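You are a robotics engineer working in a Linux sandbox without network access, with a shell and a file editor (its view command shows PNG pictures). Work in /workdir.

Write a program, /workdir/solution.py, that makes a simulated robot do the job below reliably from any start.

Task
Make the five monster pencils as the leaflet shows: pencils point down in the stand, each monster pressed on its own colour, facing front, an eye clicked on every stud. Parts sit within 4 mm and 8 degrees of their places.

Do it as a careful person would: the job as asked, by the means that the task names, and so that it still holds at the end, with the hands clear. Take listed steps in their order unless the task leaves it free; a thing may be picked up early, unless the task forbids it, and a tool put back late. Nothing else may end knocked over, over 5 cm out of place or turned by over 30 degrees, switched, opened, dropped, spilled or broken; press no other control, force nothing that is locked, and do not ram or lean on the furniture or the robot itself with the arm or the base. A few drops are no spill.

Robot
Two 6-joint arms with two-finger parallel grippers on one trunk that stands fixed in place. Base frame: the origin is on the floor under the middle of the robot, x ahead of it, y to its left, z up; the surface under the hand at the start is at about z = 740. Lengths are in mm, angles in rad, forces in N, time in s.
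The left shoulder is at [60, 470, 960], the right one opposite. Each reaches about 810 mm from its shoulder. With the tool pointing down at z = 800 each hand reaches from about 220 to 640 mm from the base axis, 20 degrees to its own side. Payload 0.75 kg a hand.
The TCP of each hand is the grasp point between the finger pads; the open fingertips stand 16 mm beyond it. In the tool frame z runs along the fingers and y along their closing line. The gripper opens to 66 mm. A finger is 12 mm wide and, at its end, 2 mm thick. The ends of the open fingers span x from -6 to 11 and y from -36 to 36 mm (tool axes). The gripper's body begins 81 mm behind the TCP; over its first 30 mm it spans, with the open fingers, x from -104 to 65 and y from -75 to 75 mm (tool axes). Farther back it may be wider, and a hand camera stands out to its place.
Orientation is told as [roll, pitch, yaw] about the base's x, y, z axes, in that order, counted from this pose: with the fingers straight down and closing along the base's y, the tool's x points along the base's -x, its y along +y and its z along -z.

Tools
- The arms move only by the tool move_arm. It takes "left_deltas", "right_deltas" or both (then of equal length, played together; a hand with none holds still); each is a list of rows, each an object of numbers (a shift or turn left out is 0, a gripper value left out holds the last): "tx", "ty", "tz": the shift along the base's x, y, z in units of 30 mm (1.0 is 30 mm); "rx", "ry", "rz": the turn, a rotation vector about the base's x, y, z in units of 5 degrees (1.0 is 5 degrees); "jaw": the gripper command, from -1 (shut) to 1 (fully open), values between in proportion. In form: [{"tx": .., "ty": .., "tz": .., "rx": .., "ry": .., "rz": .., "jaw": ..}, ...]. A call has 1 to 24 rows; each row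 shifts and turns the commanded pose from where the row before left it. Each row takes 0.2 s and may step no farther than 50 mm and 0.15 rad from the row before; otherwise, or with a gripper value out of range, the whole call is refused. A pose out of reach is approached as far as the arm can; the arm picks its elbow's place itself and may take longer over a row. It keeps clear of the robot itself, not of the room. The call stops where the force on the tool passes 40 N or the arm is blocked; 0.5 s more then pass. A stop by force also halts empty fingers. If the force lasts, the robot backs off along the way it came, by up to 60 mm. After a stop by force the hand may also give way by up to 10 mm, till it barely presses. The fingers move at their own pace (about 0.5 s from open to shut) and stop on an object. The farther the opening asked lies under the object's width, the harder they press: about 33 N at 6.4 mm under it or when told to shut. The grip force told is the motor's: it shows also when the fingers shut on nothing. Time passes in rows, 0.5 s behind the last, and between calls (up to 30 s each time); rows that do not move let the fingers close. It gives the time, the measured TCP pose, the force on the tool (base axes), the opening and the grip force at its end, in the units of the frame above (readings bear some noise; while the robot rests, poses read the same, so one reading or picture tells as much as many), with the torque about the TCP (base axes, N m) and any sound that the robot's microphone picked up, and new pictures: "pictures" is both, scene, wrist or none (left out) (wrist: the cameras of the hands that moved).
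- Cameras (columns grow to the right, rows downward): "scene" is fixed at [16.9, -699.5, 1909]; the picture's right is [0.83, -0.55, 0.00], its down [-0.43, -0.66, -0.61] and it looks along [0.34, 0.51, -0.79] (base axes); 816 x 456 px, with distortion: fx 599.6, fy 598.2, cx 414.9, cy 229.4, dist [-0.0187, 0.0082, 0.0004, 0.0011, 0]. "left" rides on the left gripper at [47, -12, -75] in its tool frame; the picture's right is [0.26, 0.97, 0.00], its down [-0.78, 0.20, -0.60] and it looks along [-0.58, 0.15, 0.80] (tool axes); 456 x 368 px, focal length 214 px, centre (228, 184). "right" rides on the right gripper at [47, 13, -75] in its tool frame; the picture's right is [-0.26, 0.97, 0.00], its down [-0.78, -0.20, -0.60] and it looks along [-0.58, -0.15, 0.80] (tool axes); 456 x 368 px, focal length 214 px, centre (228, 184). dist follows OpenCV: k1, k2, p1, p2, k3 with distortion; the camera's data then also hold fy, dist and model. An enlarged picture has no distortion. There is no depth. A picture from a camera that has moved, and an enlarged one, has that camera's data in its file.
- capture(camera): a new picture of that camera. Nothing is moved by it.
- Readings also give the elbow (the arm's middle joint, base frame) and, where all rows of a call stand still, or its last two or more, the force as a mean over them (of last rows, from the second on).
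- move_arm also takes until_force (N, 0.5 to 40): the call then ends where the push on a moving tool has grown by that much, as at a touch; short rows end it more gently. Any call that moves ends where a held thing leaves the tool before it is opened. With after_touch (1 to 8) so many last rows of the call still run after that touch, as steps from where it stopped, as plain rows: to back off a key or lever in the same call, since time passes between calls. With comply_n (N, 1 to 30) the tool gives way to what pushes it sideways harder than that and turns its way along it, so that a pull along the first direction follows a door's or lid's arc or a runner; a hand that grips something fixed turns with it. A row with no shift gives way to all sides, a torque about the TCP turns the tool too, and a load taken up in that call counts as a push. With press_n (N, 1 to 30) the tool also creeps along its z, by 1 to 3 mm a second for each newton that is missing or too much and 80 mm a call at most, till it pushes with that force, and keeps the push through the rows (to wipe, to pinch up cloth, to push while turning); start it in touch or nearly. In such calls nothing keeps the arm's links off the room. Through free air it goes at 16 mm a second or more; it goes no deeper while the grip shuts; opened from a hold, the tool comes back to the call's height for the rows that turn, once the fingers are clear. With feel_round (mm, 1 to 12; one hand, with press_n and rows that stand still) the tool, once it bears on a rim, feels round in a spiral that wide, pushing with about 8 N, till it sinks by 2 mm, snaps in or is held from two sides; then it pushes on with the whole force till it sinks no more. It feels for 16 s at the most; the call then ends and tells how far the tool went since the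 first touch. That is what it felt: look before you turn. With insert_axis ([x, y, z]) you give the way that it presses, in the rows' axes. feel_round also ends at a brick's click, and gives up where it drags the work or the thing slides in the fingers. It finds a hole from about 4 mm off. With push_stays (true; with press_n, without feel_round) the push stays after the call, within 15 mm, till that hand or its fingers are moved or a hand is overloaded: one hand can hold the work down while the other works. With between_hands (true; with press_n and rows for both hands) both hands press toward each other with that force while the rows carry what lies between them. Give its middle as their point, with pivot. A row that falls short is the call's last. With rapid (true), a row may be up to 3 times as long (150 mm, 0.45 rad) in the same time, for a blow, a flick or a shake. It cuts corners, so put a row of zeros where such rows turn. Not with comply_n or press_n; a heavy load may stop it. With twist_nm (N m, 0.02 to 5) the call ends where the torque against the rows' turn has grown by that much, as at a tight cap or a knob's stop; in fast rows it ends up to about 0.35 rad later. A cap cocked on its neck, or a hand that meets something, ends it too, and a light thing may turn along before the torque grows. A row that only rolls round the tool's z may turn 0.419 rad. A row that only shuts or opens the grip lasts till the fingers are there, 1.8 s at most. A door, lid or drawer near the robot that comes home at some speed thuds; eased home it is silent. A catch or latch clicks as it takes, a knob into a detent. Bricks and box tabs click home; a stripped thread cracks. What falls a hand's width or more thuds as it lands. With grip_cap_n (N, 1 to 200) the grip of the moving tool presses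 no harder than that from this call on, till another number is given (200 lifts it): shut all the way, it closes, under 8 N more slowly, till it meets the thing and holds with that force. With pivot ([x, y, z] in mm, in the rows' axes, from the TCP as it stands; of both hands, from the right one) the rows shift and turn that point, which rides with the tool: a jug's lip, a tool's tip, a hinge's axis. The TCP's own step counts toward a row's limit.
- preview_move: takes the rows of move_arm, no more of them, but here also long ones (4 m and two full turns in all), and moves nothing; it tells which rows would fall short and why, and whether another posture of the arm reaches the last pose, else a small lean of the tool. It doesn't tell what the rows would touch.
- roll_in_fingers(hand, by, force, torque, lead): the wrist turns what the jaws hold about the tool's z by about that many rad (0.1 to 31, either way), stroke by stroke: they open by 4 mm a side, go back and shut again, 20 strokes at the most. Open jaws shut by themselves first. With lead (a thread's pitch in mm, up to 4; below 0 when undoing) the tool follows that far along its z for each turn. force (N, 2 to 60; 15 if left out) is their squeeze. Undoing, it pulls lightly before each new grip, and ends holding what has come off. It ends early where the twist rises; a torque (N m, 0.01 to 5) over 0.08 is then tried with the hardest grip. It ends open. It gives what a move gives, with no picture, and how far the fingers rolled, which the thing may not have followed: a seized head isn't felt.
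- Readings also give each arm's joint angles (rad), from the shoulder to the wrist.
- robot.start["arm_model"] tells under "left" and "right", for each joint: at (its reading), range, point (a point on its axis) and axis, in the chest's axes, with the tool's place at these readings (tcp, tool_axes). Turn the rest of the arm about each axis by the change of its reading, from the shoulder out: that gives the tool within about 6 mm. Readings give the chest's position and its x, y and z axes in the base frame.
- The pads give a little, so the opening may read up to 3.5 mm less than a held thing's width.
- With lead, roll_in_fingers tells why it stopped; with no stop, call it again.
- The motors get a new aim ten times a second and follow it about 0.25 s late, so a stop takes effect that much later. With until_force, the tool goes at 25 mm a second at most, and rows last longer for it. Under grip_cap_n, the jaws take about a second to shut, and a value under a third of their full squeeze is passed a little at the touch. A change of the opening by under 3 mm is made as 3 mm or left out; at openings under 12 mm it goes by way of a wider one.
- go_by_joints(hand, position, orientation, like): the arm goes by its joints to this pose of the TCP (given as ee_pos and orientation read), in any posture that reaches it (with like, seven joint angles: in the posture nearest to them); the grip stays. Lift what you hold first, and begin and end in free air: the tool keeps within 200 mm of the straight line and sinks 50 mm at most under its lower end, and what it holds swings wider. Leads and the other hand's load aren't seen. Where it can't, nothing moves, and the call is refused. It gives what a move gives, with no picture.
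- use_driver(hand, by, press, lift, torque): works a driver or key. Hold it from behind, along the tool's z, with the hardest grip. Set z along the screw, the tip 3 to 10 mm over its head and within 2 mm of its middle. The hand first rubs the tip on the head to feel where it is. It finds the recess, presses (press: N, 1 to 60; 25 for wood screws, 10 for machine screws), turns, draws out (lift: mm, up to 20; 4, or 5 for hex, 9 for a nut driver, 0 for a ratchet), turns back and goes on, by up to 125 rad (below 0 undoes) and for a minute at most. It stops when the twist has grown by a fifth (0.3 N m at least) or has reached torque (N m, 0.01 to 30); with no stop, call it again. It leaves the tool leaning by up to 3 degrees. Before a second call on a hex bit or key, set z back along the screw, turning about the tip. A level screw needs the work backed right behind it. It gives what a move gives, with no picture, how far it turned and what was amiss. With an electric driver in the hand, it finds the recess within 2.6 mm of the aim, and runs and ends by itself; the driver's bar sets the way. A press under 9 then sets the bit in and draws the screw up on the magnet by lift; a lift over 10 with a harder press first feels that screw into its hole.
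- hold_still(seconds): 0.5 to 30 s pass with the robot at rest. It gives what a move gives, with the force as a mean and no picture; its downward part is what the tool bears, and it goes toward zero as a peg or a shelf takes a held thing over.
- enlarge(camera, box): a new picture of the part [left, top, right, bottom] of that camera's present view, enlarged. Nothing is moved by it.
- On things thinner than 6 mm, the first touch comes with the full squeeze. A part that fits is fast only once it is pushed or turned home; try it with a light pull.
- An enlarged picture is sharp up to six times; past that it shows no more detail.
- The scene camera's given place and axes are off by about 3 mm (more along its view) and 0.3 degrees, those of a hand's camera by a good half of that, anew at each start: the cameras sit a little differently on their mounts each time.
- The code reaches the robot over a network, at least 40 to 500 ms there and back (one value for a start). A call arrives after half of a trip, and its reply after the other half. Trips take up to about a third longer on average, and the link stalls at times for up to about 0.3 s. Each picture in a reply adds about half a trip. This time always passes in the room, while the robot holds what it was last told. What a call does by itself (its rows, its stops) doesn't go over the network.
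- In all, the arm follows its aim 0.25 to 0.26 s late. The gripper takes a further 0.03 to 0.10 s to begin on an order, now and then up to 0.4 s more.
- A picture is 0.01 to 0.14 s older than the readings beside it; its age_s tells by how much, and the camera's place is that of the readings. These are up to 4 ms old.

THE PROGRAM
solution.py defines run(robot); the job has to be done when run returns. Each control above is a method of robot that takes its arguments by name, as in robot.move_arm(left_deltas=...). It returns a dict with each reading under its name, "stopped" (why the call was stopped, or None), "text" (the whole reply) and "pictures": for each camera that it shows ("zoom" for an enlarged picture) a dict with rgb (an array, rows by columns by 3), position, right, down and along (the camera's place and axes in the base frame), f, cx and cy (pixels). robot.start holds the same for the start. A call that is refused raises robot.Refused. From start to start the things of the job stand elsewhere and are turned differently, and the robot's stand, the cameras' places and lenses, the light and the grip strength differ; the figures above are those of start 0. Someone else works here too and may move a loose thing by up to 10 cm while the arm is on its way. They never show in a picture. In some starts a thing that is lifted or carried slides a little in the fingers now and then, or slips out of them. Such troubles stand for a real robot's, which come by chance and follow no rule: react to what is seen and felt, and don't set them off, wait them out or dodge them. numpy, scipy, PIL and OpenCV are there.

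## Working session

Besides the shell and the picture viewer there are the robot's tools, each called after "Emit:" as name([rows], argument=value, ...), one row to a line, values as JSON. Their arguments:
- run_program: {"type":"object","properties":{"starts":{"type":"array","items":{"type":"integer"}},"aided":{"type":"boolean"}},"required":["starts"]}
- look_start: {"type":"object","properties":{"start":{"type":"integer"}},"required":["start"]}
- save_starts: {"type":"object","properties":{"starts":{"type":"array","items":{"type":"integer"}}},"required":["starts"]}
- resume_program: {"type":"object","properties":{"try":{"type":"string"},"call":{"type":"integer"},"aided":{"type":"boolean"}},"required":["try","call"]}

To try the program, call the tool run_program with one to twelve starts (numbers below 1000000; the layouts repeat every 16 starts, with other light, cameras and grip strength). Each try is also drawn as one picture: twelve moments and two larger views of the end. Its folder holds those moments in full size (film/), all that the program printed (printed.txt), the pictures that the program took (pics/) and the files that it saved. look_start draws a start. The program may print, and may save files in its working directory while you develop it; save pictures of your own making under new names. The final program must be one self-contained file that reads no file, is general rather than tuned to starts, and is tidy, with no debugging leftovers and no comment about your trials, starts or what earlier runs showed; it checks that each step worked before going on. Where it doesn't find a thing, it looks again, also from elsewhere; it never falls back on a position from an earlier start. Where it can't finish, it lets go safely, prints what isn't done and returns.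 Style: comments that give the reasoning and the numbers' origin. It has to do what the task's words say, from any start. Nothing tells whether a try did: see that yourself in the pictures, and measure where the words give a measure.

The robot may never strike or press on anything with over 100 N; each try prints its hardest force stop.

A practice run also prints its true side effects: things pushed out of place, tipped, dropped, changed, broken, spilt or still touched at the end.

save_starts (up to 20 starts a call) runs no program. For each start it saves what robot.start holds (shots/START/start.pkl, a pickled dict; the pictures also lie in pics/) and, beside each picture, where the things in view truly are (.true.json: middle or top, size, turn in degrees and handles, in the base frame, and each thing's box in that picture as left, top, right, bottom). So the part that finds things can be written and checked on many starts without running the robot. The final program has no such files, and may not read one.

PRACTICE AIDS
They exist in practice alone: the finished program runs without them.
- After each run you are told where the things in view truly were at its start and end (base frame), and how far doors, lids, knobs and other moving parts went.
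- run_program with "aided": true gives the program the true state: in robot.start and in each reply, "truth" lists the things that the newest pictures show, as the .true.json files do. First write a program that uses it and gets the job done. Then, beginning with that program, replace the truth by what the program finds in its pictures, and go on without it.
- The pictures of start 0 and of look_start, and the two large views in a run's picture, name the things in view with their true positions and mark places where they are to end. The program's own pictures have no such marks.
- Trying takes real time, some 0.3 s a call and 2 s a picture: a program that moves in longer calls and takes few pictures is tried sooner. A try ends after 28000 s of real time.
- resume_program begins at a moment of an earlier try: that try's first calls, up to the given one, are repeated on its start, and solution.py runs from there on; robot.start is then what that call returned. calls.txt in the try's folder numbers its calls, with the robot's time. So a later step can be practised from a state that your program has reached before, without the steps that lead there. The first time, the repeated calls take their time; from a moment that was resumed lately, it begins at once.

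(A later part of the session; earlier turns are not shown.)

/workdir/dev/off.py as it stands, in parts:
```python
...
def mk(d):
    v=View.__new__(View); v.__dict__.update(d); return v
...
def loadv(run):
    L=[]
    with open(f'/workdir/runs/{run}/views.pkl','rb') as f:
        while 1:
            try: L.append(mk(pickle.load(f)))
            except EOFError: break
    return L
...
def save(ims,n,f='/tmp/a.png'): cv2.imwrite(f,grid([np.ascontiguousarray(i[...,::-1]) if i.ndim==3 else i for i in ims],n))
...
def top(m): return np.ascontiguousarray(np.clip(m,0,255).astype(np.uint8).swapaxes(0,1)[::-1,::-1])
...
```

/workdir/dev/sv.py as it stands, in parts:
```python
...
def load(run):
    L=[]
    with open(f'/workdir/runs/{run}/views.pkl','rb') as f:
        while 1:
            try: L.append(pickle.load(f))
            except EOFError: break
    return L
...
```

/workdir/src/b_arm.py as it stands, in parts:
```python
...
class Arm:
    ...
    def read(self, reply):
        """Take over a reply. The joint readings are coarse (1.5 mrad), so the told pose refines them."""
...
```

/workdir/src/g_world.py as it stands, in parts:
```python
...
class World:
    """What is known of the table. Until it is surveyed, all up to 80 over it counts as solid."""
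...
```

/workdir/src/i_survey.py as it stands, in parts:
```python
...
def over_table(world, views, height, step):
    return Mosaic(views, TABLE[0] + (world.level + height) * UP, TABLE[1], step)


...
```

Emit:
run_program(starts=[48,52,59,55], aided=true)

```text
start 48: the program ran to its end; ended at 772 s after 287 calls; force stops 1, the hardest at 40 N; side effects: mp pencil purple is still touched; picture: runs/030_start48/film.png
truly, at the start (base frame, mm): class pencil middle [507.0, 347.0, 767.0], turned -90.0 degrees; class pencil middle [507.0, 233.0, 767.0], turned -90.0 degrees; class pencil middle [507.0, 385.0, 767.0], turned -90.0 degrees; class pencil middle [507.0, 309.0, 767.0], turned -90.0 degrees; class pencil middle [507.0, 271.0, 767.0], turned -90.0 degrees; knitted monster middle [530.0, -242.0, 792.0], turned -81.0 degrees; snap-on eye middle [442.0, -101.0, 758.0], turned -98.0 degrees; knitted monster middle [615.0, -205.0, 792.0], turned -90.0 degrees; snap-on eye middle [432.0, -171.0, 758.0], turned -107.0 degrees; snap-on eye middle [432.0, -223.0, 758.0], turned -126.0 degrees; knitted monster middle [530.0, -317.0, 792.0], turned -93.0 degrees; snap-on eye middle [432.0, -276.0, 758.0], turned -97.0 degrees; snap-on eye middle [377.0, -145.0, 758.0], turned -126.0 degrees; knitted monster middle [615.0, -355.0, 792.0], turned -104.0 degrees; snap-on eye middle [377.0, -199.0, 758.0], turned -50.0 degrees; knitted monster middle [615.0, -280.0, 792.0], turned -85.0 degrees
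truly, at the end (base frame, mm): class pencil middle [523.0, 152.0, 842.0], turned -90.0 degrees; class pencil middle [296.0, 402.0, 1078.0], turned -86.0 degrees; class pencil middle [507.0, 385.0, 767.0], turned -90.0 degrees; class pencil middle [507.0, 309.0, 767.0], turned -90.0 degrees; class pencil middle [507.0, 271.0, 767.0], turned -90.0 degrees; knitted monster middle [530.0, -242.0, 792.0], turned -81.0 degrees; snap-on eye middle [442.0, -101.0, 758.0], turned -98.0 degrees; knitted monster middle [615.0, -205.0, 792.0], turned -90.0 degrees; snap-on eye middle [432.0, -172.0, 758.0], turned -103.0 degrees; snap-on eye middle [432.0, -223.0, 758.0], turned -126.0 degrees; knitted monster middle [530.0, -317.0, 792.0], turned -93.0 degrees; snap-on eye middle [432.0, -276.0, 758.0], turned -97.0 degrees; snap-on eye middle [377.0, -145.0, 758.0], turned -126.0 degrees; knitted monster middle [615.0, -355.0, 792.0], turned -104.0 degrees; snap-on eye middle [377.0, -199.0, 758.0], turned -50.0 degrees; knitted monster middle [615.0, -280.0, 792.0], turned -85.0 degrees
Trouble: the purple pencil is not where it was
Trouble: the blue pencil is not to be seen
Trouble: the red pencil is not to be seen
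While finishing: the left arm was stopped: stopped in row 2 (left hand): the force on the tool passed its limit at 40 N (the readings are from after the stop); the commanded pose is now the measured one

start 52: the program ran to its end; ended at 752 s after 266 calls; force stops 0; side effects: none; picture: runs/030_start52/film.png
truly, at the start (base frame, mm): class pencil middle [407.0, 497.0, 767.0], turned -90.0 degrees; class pencil middle [407.0, 383.0, 767.0], turned -90.0 degrees; class pencil middle [407.0, 535.0, 767.0], turned -90.0 degrees; class pencil middle [407.0, 459.0, 767.0], turned -90.0 degrees; class pencil middle [407.0, 421.0, 767.0], turned -90.0 degrees; knitted monster middle [430.0, -92.0, 792.0], turned -81.0 degrees; snap-on eye middle [332.0, 30.0, 758.0], turned -65.0 degrees; knitted monster middle [515.0, -55.0, 792.0], turned -90.0 degrees; snap-on eye middle [332.0, -22.0, 758.0], turned -107.0 degrees; snap-on eye middle [336.0, -62.0, 758.0], turned -25.0 degrees; knitted monster middle [430.0, -167.0, 792.0], turned -93.0 degrees; snap-on eye middle [348.0, -141.0, 758.0], turned 70.0 degrees; snap-on eye middle [277.0, 5.0, 758.0], turned -126.0 degrees; knitted monster middle [515.0, -205.0, 792.0], turned -104.0 degrees; snap-on eye middle [277.0, -49.0, 758.0], turned -50.0 degrees; knitted monster middle [515.0, -130.0, 792.0], turned -85.0 degrees
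truly, at the end (base frame, mm): class pencil middle [426.0, 300.0, 842.0], turned -69.0 degrees; class pencil middle [428.0, 235.0, 842.0], turned -90.0 degrees; class pencil middle [408.0, 535.0, 767.0], turned -90.0 degrees; class pencil middle [408.0, 459.0, 767.0], turned -90.0 degrees; class pencil middle [408.0, 421.0, 767.0], turned -90.0 degrees; knitted monster middle [430.0, -92.0, 792.0], turned -81.0 degrees; snap-on eye middle [332.0, 30.0, 758.0], turned -65.0 degrees; knitted monster middle [515.0, -55.0, 792.0], turned -90.0 degrees; snap-on eye middle [332.0, -22.0, 758.0], turned -107.0 degrees; snap-on eye middle [336.0, -62.0, 758.0], turned -25.0 degrees; knitted monster middle [430.0, -167.0, 792.0], turned -93.0 degrees; snap-on eye middle [348.0, -141.0, 758.0], turned 70.0 degrees; snap-on eye middle [277.0, 5.0, 758.0], turned -126.0 degrees; knitted monster middle [515.0, -205.0, 792.0], turned -104.0 degrees; snap-on eye middle [277.0, -49.0, 758.0], turned -50.0 degrees; knitted monster middle [515.0, -130.0, 792.0], turned -85.0 degrees
Trouble: the purple pencil does not stand in its hole
Trouble: the purple pencil is not to be seen
Trouble: the purple pencil is not to be seen

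start 59: the program ran to its end; ended at 1004 s after 373 calls; force stops 0; side effects: none; picture: runs/030_start59/film.png
truly, at the start (base frame, mm): class pencil middle [507.0, 447.0, 767.0], turned -90.0 degrees; class pencil middle [507.0, 333.0, 767.0], turned -90.0 degrees; class pencil middle [507.0, 485.0, 767.0], turned -90.0 degrees; class pencil middle [507.0, 409.0, 767.0], turned -90.0 degrees; class pencil middle [507.0, 371.0, 767.0], turned -90.0 degrees; knitted monster middle [530.0, -142.0, 792.0], turned -81.0 degrees; snap-on eye middle [432.0, -20.0, 758.0], turned -65.0 degrees; knitted monster middle [615.0, -105.0, 792.0], turned -90.0 degrees; snap-on eye middle [432.0, -71.0, 758.0], turned -107.0 degrees; snap-on eye middle [432.0, -123.0, 758.0], turned -126.0 degrees; knitted monster middle [530.0, -217.0, 792.0], turned -93.0 degrees; snap-on eye middle [422.0, -188.0, 758.0], turned 51.0 degrees; snap-on eye middle [377.0, -45.0, 758.0], turned -126.0 degrees; knitted monster middle [615.0, -255.0, 792.0], turned -104.0 degrees; snap-on eye middle [361.0, -98.0, 758.0], turned 159.0 degrees; knitted monster middle [615.0, -180.0, 792.0], turned -85.0 degrees
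truly, at the end (base frame, mm): class pencil middle [524.0, 253.0, 842.0], turned -80.0 degrees; class pencil middle [523.0, 187.0, 842.0], turned -90.0 degrees; class pencil middle [522.0, 120.0, 842.0], turned -90.0 degrees; class pencil middle [425.0, 42.0, 784.0], turned 76.0 degrees; class pencil middle [507.0, 371.0, 767.0], turned -90.0 degrees; knitted monster middle [530.0, -142.0, 792.0], turned -81.0 degrees; snap-on eye middle [432.0, -21.0, 758.0], turned -65.0 degrees; knitted monster middle [615.0, -105.0, 792.0], turned -90.0 degrees; snap-on eye middle [432.0, -72.0, 758.0], turned -107.0 degrees; snap-on eye middle [432.0, -123.0, 758.0], turned -126.0 degrees; knitted monster middle [530.0, -217.0, 792.0], turned -93.0 degrees; snap-on eye middle [422.0, -188.0, 758.0], turned 51.0 degrees; snap-on eye middle [377.0, -45.0, 758.0], turned -126.0 degrees; knitted monster middle [615.0, -255.0, 792.0], turned -104.0 degrees; snap-on eye middle [362.0, -98.0, 758.0], turned 159.0 degrees; knitted monster middle [615.0, -180.0, 792.0], turned -85.0 degrees
Trouble: the blue pencil is not where it was
Trouble: the stand is not to be seen
Trouble: the stand is not to be seen

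start 55: the program ran to its end; ended at 600 s after 235 calls; force stops 0; side effects: none; picture: runs/030_start55/film.png
truly, at the start (base frame, mm): class pencil middle [407.0, 347.0, 767.0], turned -90.0 degrees; class pencil middle [407.0, 233.0, 767.0], turned -90.0 degrees; class pencil middle [407.0, 385.0, 767.0], turned -90.0 degrees; class pencil middle [407.0, 309.0, 767.0], turned -90.0 degrees; class pencil middle [407.0, 271.0, 767.0], turned -90.0 degrees; knitted monster middle [430.0, -242.0, 792.0], turned -81.0 degrees; snap-on eye middle [332.0, -108.0, 758.0], turned 106.0 degrees; knitted monster middle [515.0, -205.0, 792.0], turned -90.0 degrees; snap-on eye middle [332.0, -172.0, 758.0], turned -107.0 degrees; snap-on eye middle [332.0, -223.0, 758.0], turned -126.0 degrees; knitted monster middle [430.0, -317.0, 792.0], turned -93.0 degrees; snap-on eye middle [336.0, -295.0, 758.0], turned -109.0 degrees; snap-on eye middle [277.0, -145.0, 758.0], turned -126.0 degrees; knitted monster middle [515.0, -355.0, 792.0], turned -104.0 degrees; snap-on eye middle [277.0, -199.0, 758.0], turned -50.0 degrees; knitted monster middle [515.0, -280.0, 792.0], turned -85.0 degrees
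truly, at the end (base frame, mm): class pencil middle [408.0, 233.0, 767.0], turned -90.0 degrees; class pencil middle [407.0, 385.0, 767.0], turned -90.0 degrees; class pencil middle [407.0, 309.0, 767.0], turned -90.0 degrees; class pencil middle [408.0, 271.0, 767.0], turned -90.0 degrees; knitted monster middle [430.0, -242.0, 792.0], turned -81.0 degrees; snap-on eye middle [332.0, -108.0, 758.0], turned 106.0 degrees; knitted monster middle [515.0, -205.0, 792.0], turned -90.0 degrees; snap-on eye middle [332.0, -172.0, 758.0], turned -107.0 degrees; snap-on eye middle [332.0, -223.0, 758.0], turned -126.0 degrees; knitted monster middle [430.0, -317.0, 792.0], turned -93.0 degrees; snap-on eye middle [336.0, -296.0, 758.0], turned -109.0 degrees; snap-on eye middle [277.0, -145.0, 758.0], turned -126.0 degrees; knitted monster middle [515.0, -355.0, 792.0], turned -104.0 degrees; snap-on eye middle [277.0, -199.0, 758.0], turned -50.0 degrees; knitted monster middle [515.0, -280.0, 792.0], turned -85.0 degrees; snap-on eye middle [277.0, -250.0, 758.0], turned -111.0 degrees
Trouble: the green pencil is not where it was
Trouble: no hand can bring the green pencil to its place
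Trouble: no hand can bring the green pencil to its place
```

```bash
cd /workdir; for n in 48 52 59 55; do echo "--- $n"; grep -E "^==|pencil line|hole|pencil in|depth|top |TROUBLE|gripped|found .* pencil|stand |heard|OVERLAP|BLOCKED|face" runs/030_start$n/o.txt | cut -c1-130 | tail -n +7 | head -58; done
```

```text
--- 48
== stand_pencil green pencil time 241.5
   pencil line [ 0. -0. 11.] 0.16 0.3
   gripped green pencil 6.8 [0.  0.7 1.6] [-0.   0.8  1.5] ('T', array([-4. ,  2.2, -2.5]), 0, 90)
  face right [518.8 155.  847.5] 1.23
   pencil line [ -1.7  -0.  -72. ] -0.87 0.21
   hole [ 1.  -0.5  0. ] 0.46
  face right [519.8 154.5 847.5] 1.45
   pencil line [ -1.   -1.7 -10. ] -0.12 0.32
   hole [0. 0. 0.] 0.53
   pencil in grip [12.2 -1.7 12. ] -0.38 [ 1.  -0.5  0. ]
   depth [ -0.6  -0.6 -43.5]
  face left [518.8 155.  927.5] 0.79
   top [-0.   0.4  0.1] 0.68 ([523.0, 153.0, 842.0], 0.0, 1)
== stand_pencil purple pencil time 421.4
   pencil line [ 0.  -0.2 11. ] 0.48 0.32
   gripped purple pencil 6.8 [-0.4  0.4  1. ] [-0.1  0.7  1.3] ('T', array([-4.5,  1.7, -2.5]), 0, 90)
  face right [519.4  89.  847.5] 0.89
   pencil line [  -3.1   -0.  -100. ] 0.66 0.11
TROUBLE the purple pencil is not where it was 177
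  stand [520.   23.  802.5] 0.61
  found orange pencil [501.5 387.2 764.5] [10.   0.1  0. ] 0.28
  found blue pencil [ 620.9 -334.9  750.5] [ 8.1 -5.8 -0. ] 0.05
TROUBLE the blue pencil is not to be seen 212
  stand [520.   23.  802.5] 0.63
  found orange pencil [502.  387.3 764.5] [10.   0.1  0. ] 0.32
  found blue pencil [543.  335.2 750.5] [10.   0.5  0. ] 0.09
  found red pencil [ 698.3 -277.6  750.5] [ 9.6 -2.8 -0. ] 0.05
TROUBLE the red pencil is not to be seen 244
--- 52
== stand_pencil green pencil time 256.5
   pencil line [ 0.  0. 12.] -0.25 0.3
   gripped green pencil 6.8 [ 0.2  0.3 -1. ] [ 0.2  0.2 -1.1] ('T', array([0. , 1.8, 2. ]), 0, 90)
  face right [423.7 305.  852. ] 2.05
   pencil line [ -1.   0. -15.] -1.15 0.22
   hole [2.  0.5 0. ] 0.51
  face right [425.7 305.5 852. ] 3.02
   pencil line [0.5 0.6 7. ] -0.7 0.33
   hole [0.  0.5 0. ] 0.56
   pencil in grip [11.9  0.7 10.9] -0.96 [2.1 0.7 0. ]
   depth [  0.1   0.7 -44.9]
  face left [423.7 305.  932. ] 0.78
   top [ 3.8 -5.4 -2.7] 0.6 ([426.0, 300.0, 842.0], 21.0, 2)
== stand_pencil purple pencil time 428.2
   pencil line [ 0.  -0.1 11. ] 0.0 0.28
   gripped purple pencil 6.8 [-0.3 -0.5 -0. ] [-0.  -0.5  0.3] ('T', array([1.5, 1.2, 2. ]), 0, 90)
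  face right [424.8 239.  852. ] 1.43
   pencil line [ -0.5  -0.  -73. ] -0.29 0.15
   hole [1.5 0.5 0. ] 0.52
  face right [426.3 239.5 852. ] 2.13
   pencil line [ 0.2  0.5 -1. ] -0.85 0.24
   hole [ 0. -1.  0.] 0.56
   pencil in grip [11.   0.5 13.4] -0.55 [ 1.3 -0.   0. ]
   depth [  0.4   0.3 -43. ]
  face left [424.8 239.  932. ] 0.76
   top [ 7.2 -5.2 -1.5] 0.1 ([428.0, 235.0, 842.0], 0.0, 3)
TROUBLE the purple pencil does not stand in its hole 201
  stand [426. 173. 807.] 0.59
  found purple pencil [727.8 241.9 755. ] [-9.8  2.1 -0. ] 0.04
TROUBLE the purple pencil is not to be seen 232
  stand [426. 171. 807.] 0.68
  found purple pencil [505.1 -39.2 769. ] [8.9 4.7 0. ] 0.03
TROUBLE the purple pencil is not to be seen 264
--- 59
== stand_pencil green pencil time 250.6
   pencil line [ 0.  -0.2 11. ] -0.06 0.33
   gripped green pencil 6.6 [ 0.5 -0.3 -0.2] [ 0.9  0.1 -0. ] ('T', array([ 7.5, -1.8,  2.5]), 0, 90)
  face right [528.  251.  852.5] 2.08
   pencil line [  0.5   0.  -17. ] -1.04 0.21
   hole [2.5 1.  0. ] 0.43
  face right [530.5 252.  852.5] 2.87
   pencil line [ 0.6  0.7 10. ] -0.11 0.35
   hole [ 0.  -1.5  0. ] 0.52
   pencil in grip [12.5  0.7 11.9] -0.62 [2.3 0.7 0. ]
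   depth [ -0.8   0.3 -41.3]
  face left [528.  251.  932.5] 0.8
   top [-1.7  2.9  0.6] 0.62 ([524.0, 254.0, 842.0], 10.0, 2)
== stand_pencil purple pencil time 414.8
   pencil line [ 0.   0.1 11. ] 0.1 0.35
   gripped purple pencil 6.6 [ 0.   0.1 -0.1] [-0.2 -0.2 -0.5] ('T', array([ 8.5, -1.7,  2.5]), 0, 90)
  face right [528.  185.  852.5] 1.54
   pencil line [  1.1   0.  -37. ] 0.15 0.2
   hole [2.5 0.  0. ] 0.48
  face right [530.5 185.  852.5] 1.95
   pencil line [ 0.6  1.  12. ] -0.19 0.34
   hole [ 0. -1.  0.] 0.54
   pencil in grip [11.5  1.  11.5] -0.26 [ 2.4 -0.2  0. ]
   depth [ -0.    0.1 -43.5]
  face left [528.  185.  932.5] 0.79
   top [-2.3  1.6 -0.2] 0.34 ([523.0, 187.0, 842.0], 0.0, 1)
== stand_pencil orange pencil time 553.4
   pencil line [ 0.   0.2 12. ] 0.02 0.4
   gripped orange pencil 6.6 [-0.5 -0.2  0.4] [-0.1 -0.1  0.3] ('T', array([ 7. , -1.9,  2.5]), 0, 90)
  face right [528.  119.  852.5] 0.98
   pencil line [  1.6   0.  -71. ] -1.1 0.31
   hole [2. 0. 0.] 0.54
  face right [530.  119.  852.5] 1.19
   pencil line [0.3 0.5 4. ] -0.61 0.48
   hole [ 0. -1.  0.] 0.58
   pencil in grip [11.7  0.5 12. ] -0.24 [ 1.8 -0.4  0. ]
   depth [  0.8  -0.2 -41.5]
  face left [528.  119.  932.5] 0.78
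   top [-6.6  1.3 -2.7] 0.48 ([522.0, 121.0, 842.0], 0.0, 3)
== stand_pencil blue pencil time 680.6
   pencil line [ 0.  -0.1 11. ] 0.09 0.39
   gripped blue pencil 6.6 [-0.1 -0.  -1.1] [-0.4  0.4 -1.5] ('T', array([ 9. , -1.5,  2.5]), 0, 90)
  face right [528.   53.  852.5] 0.76
   pencil line [   1.6    0.  -106. ] -0.29 0.08
TROUBLE the blue pencil is not where it was 276
  stand [342.  599.  807.5] 0.36
TROUBLE the stand is not to be seen 312
  stand [348.  599.  807.5] 0.37
TROUBLE the stand is not to be seen 344
--- 55
== stand_pencil green pencil time 234.2
   pencil line [ 0.  -0.2 12. ] 0.04 0.29
   gripped green pencil 6.7 [ 0.4  0.1 -0.1] [ 0.5  0.1 -0.5] ('T', array([-1.5,  2.2, -1.5]), 0, 90)
  face right [421.7 155.  848.5] 0.73
   pencil line [   0.3    0.  -111. ] -0.28 0.1
TROUBLE the green pencil is not where it was 107
  stand [424.   23.  803.5] 0.64
  found purple pencil [406.  235.3 765.5] [10.  0.  0.] 0.24
  found orange pencil [405.5 387.1 765.5] [10.  0.  0.] 0.35
  found blue pencil [366.  311.7 765.5] [10.  -0.1  0. ] 0.13
  found red pencil [406.  273.4 765.5] [10.   0.1  0. ] 0.29
== stand_pencil green pencil time 494.2
TROUBLE no hand can bring the green pencil to its place 196
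  stand [424.   23.  803.5] 0.68
  found green pencil [312.5 -22.4 765.5] [-10.   -0.2  -0. ] 0.1
  found purple pencil [406.  235.3 765.5] [10.   0.1  0. ] 0.27
  found orange pencil [405.  387.3 765.5] [10.  0.  0.] 0.33
  found blue pencil [405.5 311.2 765.5] [10.   0.1  0. ] 0.33
  found red pencil [406.  273.3 765.5] [10.   0.1  0. ] 0.4
== stand_pencil green pencil time 569.0
TROUBLE no hand can bring the green pencil to its place 232
```

```bash
cd /workdir; cat > /tmp/t.py <<'E'
exec(open('/workdir/dev/off.py').read())
ims=[]
for r,ns in (('030_start48',(2,3,6)),('030_start59',(14,)),('030_start55',(2,)),('030_start52',(8,))):
    L=loadv(r); print([v.n for v in L])
    for v in L:
        if v.n in ns: ims.append(v.rgb[::-1,::-1])
save(ims,3)
import glob
ims=[]
for r in '030_start48','030_start59':
    f=sorted(glob.glob(f'/workdir/runs/{r}/over[0-9]*.pkl'))[0]; V=[mk(d) for d in pickle.load(open(f,'rb'))]; print(len(V))
    for h in 18,56: ims.append(top(over_table(World(),V,h,2).rgb))
save(ims,2,'/tmp/b.png')
E
python3 /tmp/t.py
```

```text
[1, 2, 3, 4, 5, 6]
[1, 2, 3, 4, 5, 6, 7, 8, 9, 10, 11, 12, 13, 14]
[1, 2]
[1, 2, 3, 4, 5, 6, 7, 8]
14
14
```

View /tmp/a.png

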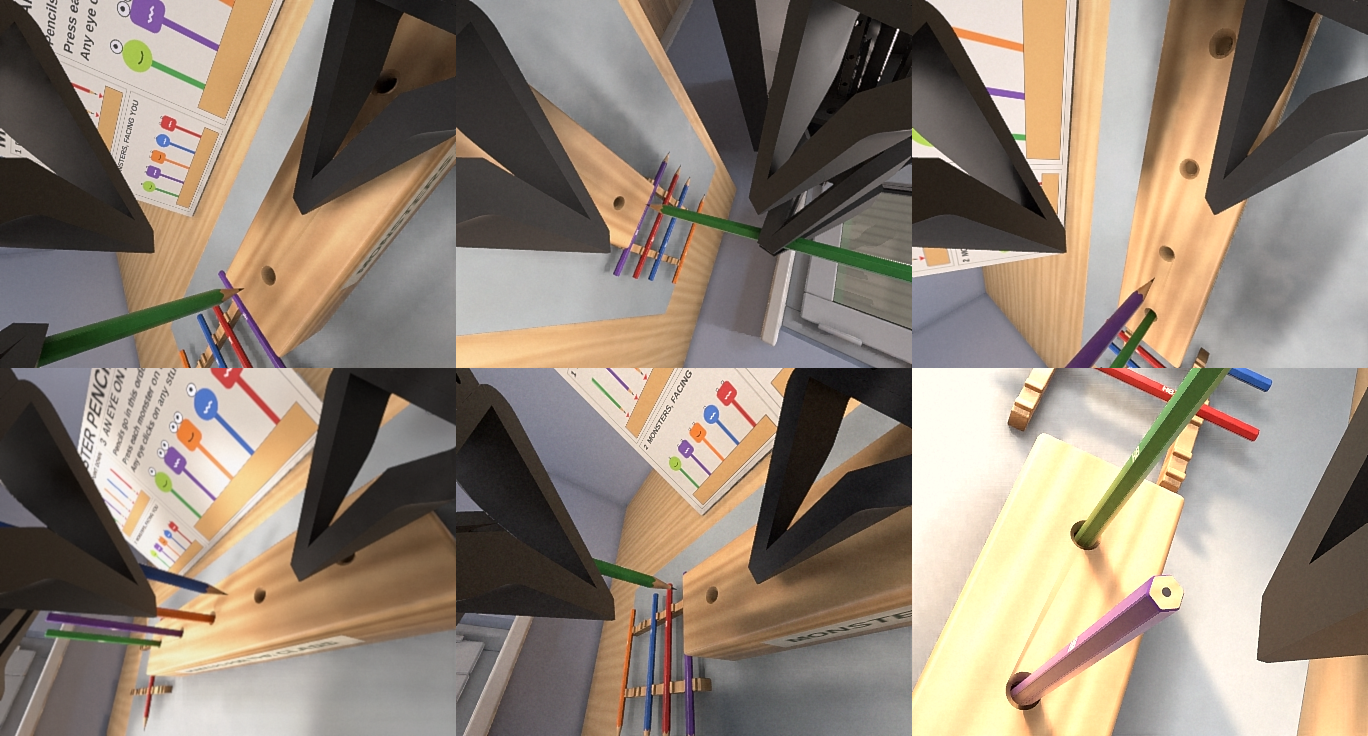

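View /tmp/b.png

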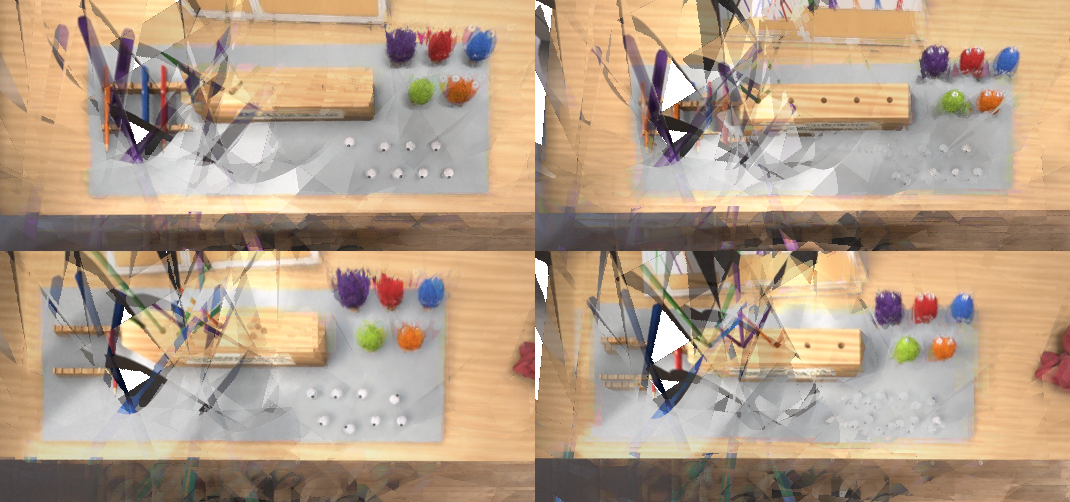

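```bash
cd /workdir; tail -32 runs/030_start48/o.txt | cut -c1-170 | head -16; grep -B12 -A3 "depth" runs/030_start59/o.txt | sed -n 1,14p | cut -c1-120; grep -E "down|relaxed|opened" runs/030_start55/o.txt | tail -12 | cut -c1-130; grep -h " top " runs/030*/o.txt | wc -l
```

```text
    down [ 0.9 -1.3  7.1] [ 0.  -0.1  0. ] lag 17.55 [-4.5  5.2 29.9]
    down [ 0.9 -1.4  7.2] [-0.  -0.   0.1] lag 17.5 [-4.6  7.6 27.4]
    down [ 0.9 -1.3  7.2] [-0.   0.1  0.1] lag 17.63 [-1.1 -0.1 27.4]
    down [ 0.8 -1.2  7.2] [-0.   0.1  0.1] lag 19.0 [ 3.4 -7.1 26.1]
    down [ 0.7 -1.2  7.2] [-0.1  0.2  0.2] lag 20.39 [ 0.  -0.8 25.9]
    down [-0.1  0.   7.2] [0.3 0.5 0.4] lag 21.18 [-5.1  9.2 25.6]
    down [ 0.1 -0.1  7. ] [0.3 0.5 0.4] lag 22.43 [ 3.  -9.  35.1]
    down [-0.  0.  7.] [0.4 0.4 0.3] lag 23.96 [-8.5 10.3 33.9]
    >> 282 stopped in row 2 (left hand): the force on the tool passed its limit at 40 N (the readings are from after the stop); the commanded pose is now the measured one
  travel left [ 308.1  406.6 1049.2] 1 room -10.77
Not done: the purple pencil is not in the stand.
Not done: the orange pencil is not in the stand.
Not done: the blue pencil is not in the stand.
Not done: the red pencil is not in the stand.
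Not done: the green monster is not on its pencil.
Not done: the purple monster is not on its pencil.
    down [ 0.4 -0.4 -4.5] [0.  0.6 0.4] lag 6.77 [-1.4  2.6  2.7]
    down [-0.3 -0.8 -7.4] [0.  0.8 0.4] lag 6.44 [-0.2  2.   3.4]
    down [ 0.2 -1.1 -8.5] [ 0.4  0.7 -0.1] lag 6.64 [-1.1  0.4  3.8]
    down [  0.3   1.6 -10.8] [0.3 0.5 0.9] lag 5.65 [-2.   1.7  2.9]
    down [  0.5  -0.7 -14.3] [0.  0.4 0.5] lag 5.86 [-0.8  0.7  2.1]
    down [  1.   -1.1 -17.3] [0.3 0.3 0.2] lag 6.31 [1.2 0.1 2.7]
    down [ -1.1   0.6 -22.5] [0.4 0.9 0.6] lag 6.94 [-1.9  2.5  3.6]
    down [ -0.9   0.8 -25.6] [0.5 0.6 0.7] lag 6.61 [-1.8  1.9  4.6]
    down [  0.5  -0.7 -29.7] [0.2 0.3 0.5] lag 4.97 [-1.4  2.   2.8]
    down [  0.7  -0.5 -31.5] [0.2 0.1 0.5] lag 6.92 [0.2 1.4 4. ]
    down [ -0.2   0.1 -36.4] [0.4 0.4 0.5] lag 6.45 [-2.2  2.2  2.3]
    down [ -0.8   0.3 -41.3] [0.3 0.5 0.7] lag 5.73 [-1.4  1.1  3.7]
   depth [ -0.8   0.3 -41.3]
   relaxed [529.6 251.2 852.7] 10.21 [ 3.7 -3.3  0.4] 6.6 ('T', array([ 5.6, -0.8,  3.7]), -1, 1)
    down [-1.4 -4.5 28.9] [-0.9 -0.7 -0.5] lag 102.91 [-1.9 -0.1 15.1]
    down [-1.4 -4.6 28.9] [-0.9 -0.7 -0.5] lag 106.15 [-3.  -0.4 14.6]
    down [-1.5 -4.7 28.8] [-0.9 -0.7 -0.5] lag 109.31 [-1.5 -0.5 14.7]
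    down [-1.5 -4.7 28.8] [-0.9 -0.7 -0.5] lag 112.54 [-2.2 -0.6 13.9]
    down [-1.6 -4.7 28.8] [-0.9 -0.7 -0.5] lag 115.8 [-2.   0.  14.4]
    down [-1.6 -4.7 28.8] [-0.9 -0.7 -0.5] lag 119.0 [-1.1  0.3 13.8]
    down [-1.7 -4.8 28.8] [-0.9 -0.7 -0.5] lag 122.25 [-1.7 -0.4 14.2]
    down [-1.7 -4.8 28.8] [-0.9 -0.7 -0.5] lag 125.48 [-1.7 -0.2 14.8]
    down [-1.7 -4.8 28.8] [-0.9 -0.7 -0.6] lag 128.68 [-1.4  0.5 15.5]
    down [-1.8 -4.8 28.8] [-0.9 -0.7 -0.6] lag 131.94 [-2.9  0.  15.1]
   relaxed [327.9 -23.5 779.8] -54.62 [-2.3  1.2 14.5] 6.0 ('T', array([-0.1,  1.5, -5.2]), -222, 112)
   opened [ -1.1   6.  -13.5] 24.0 ('T', array([-0.1,  1.5, -5.2]), -222, 111)
6
```

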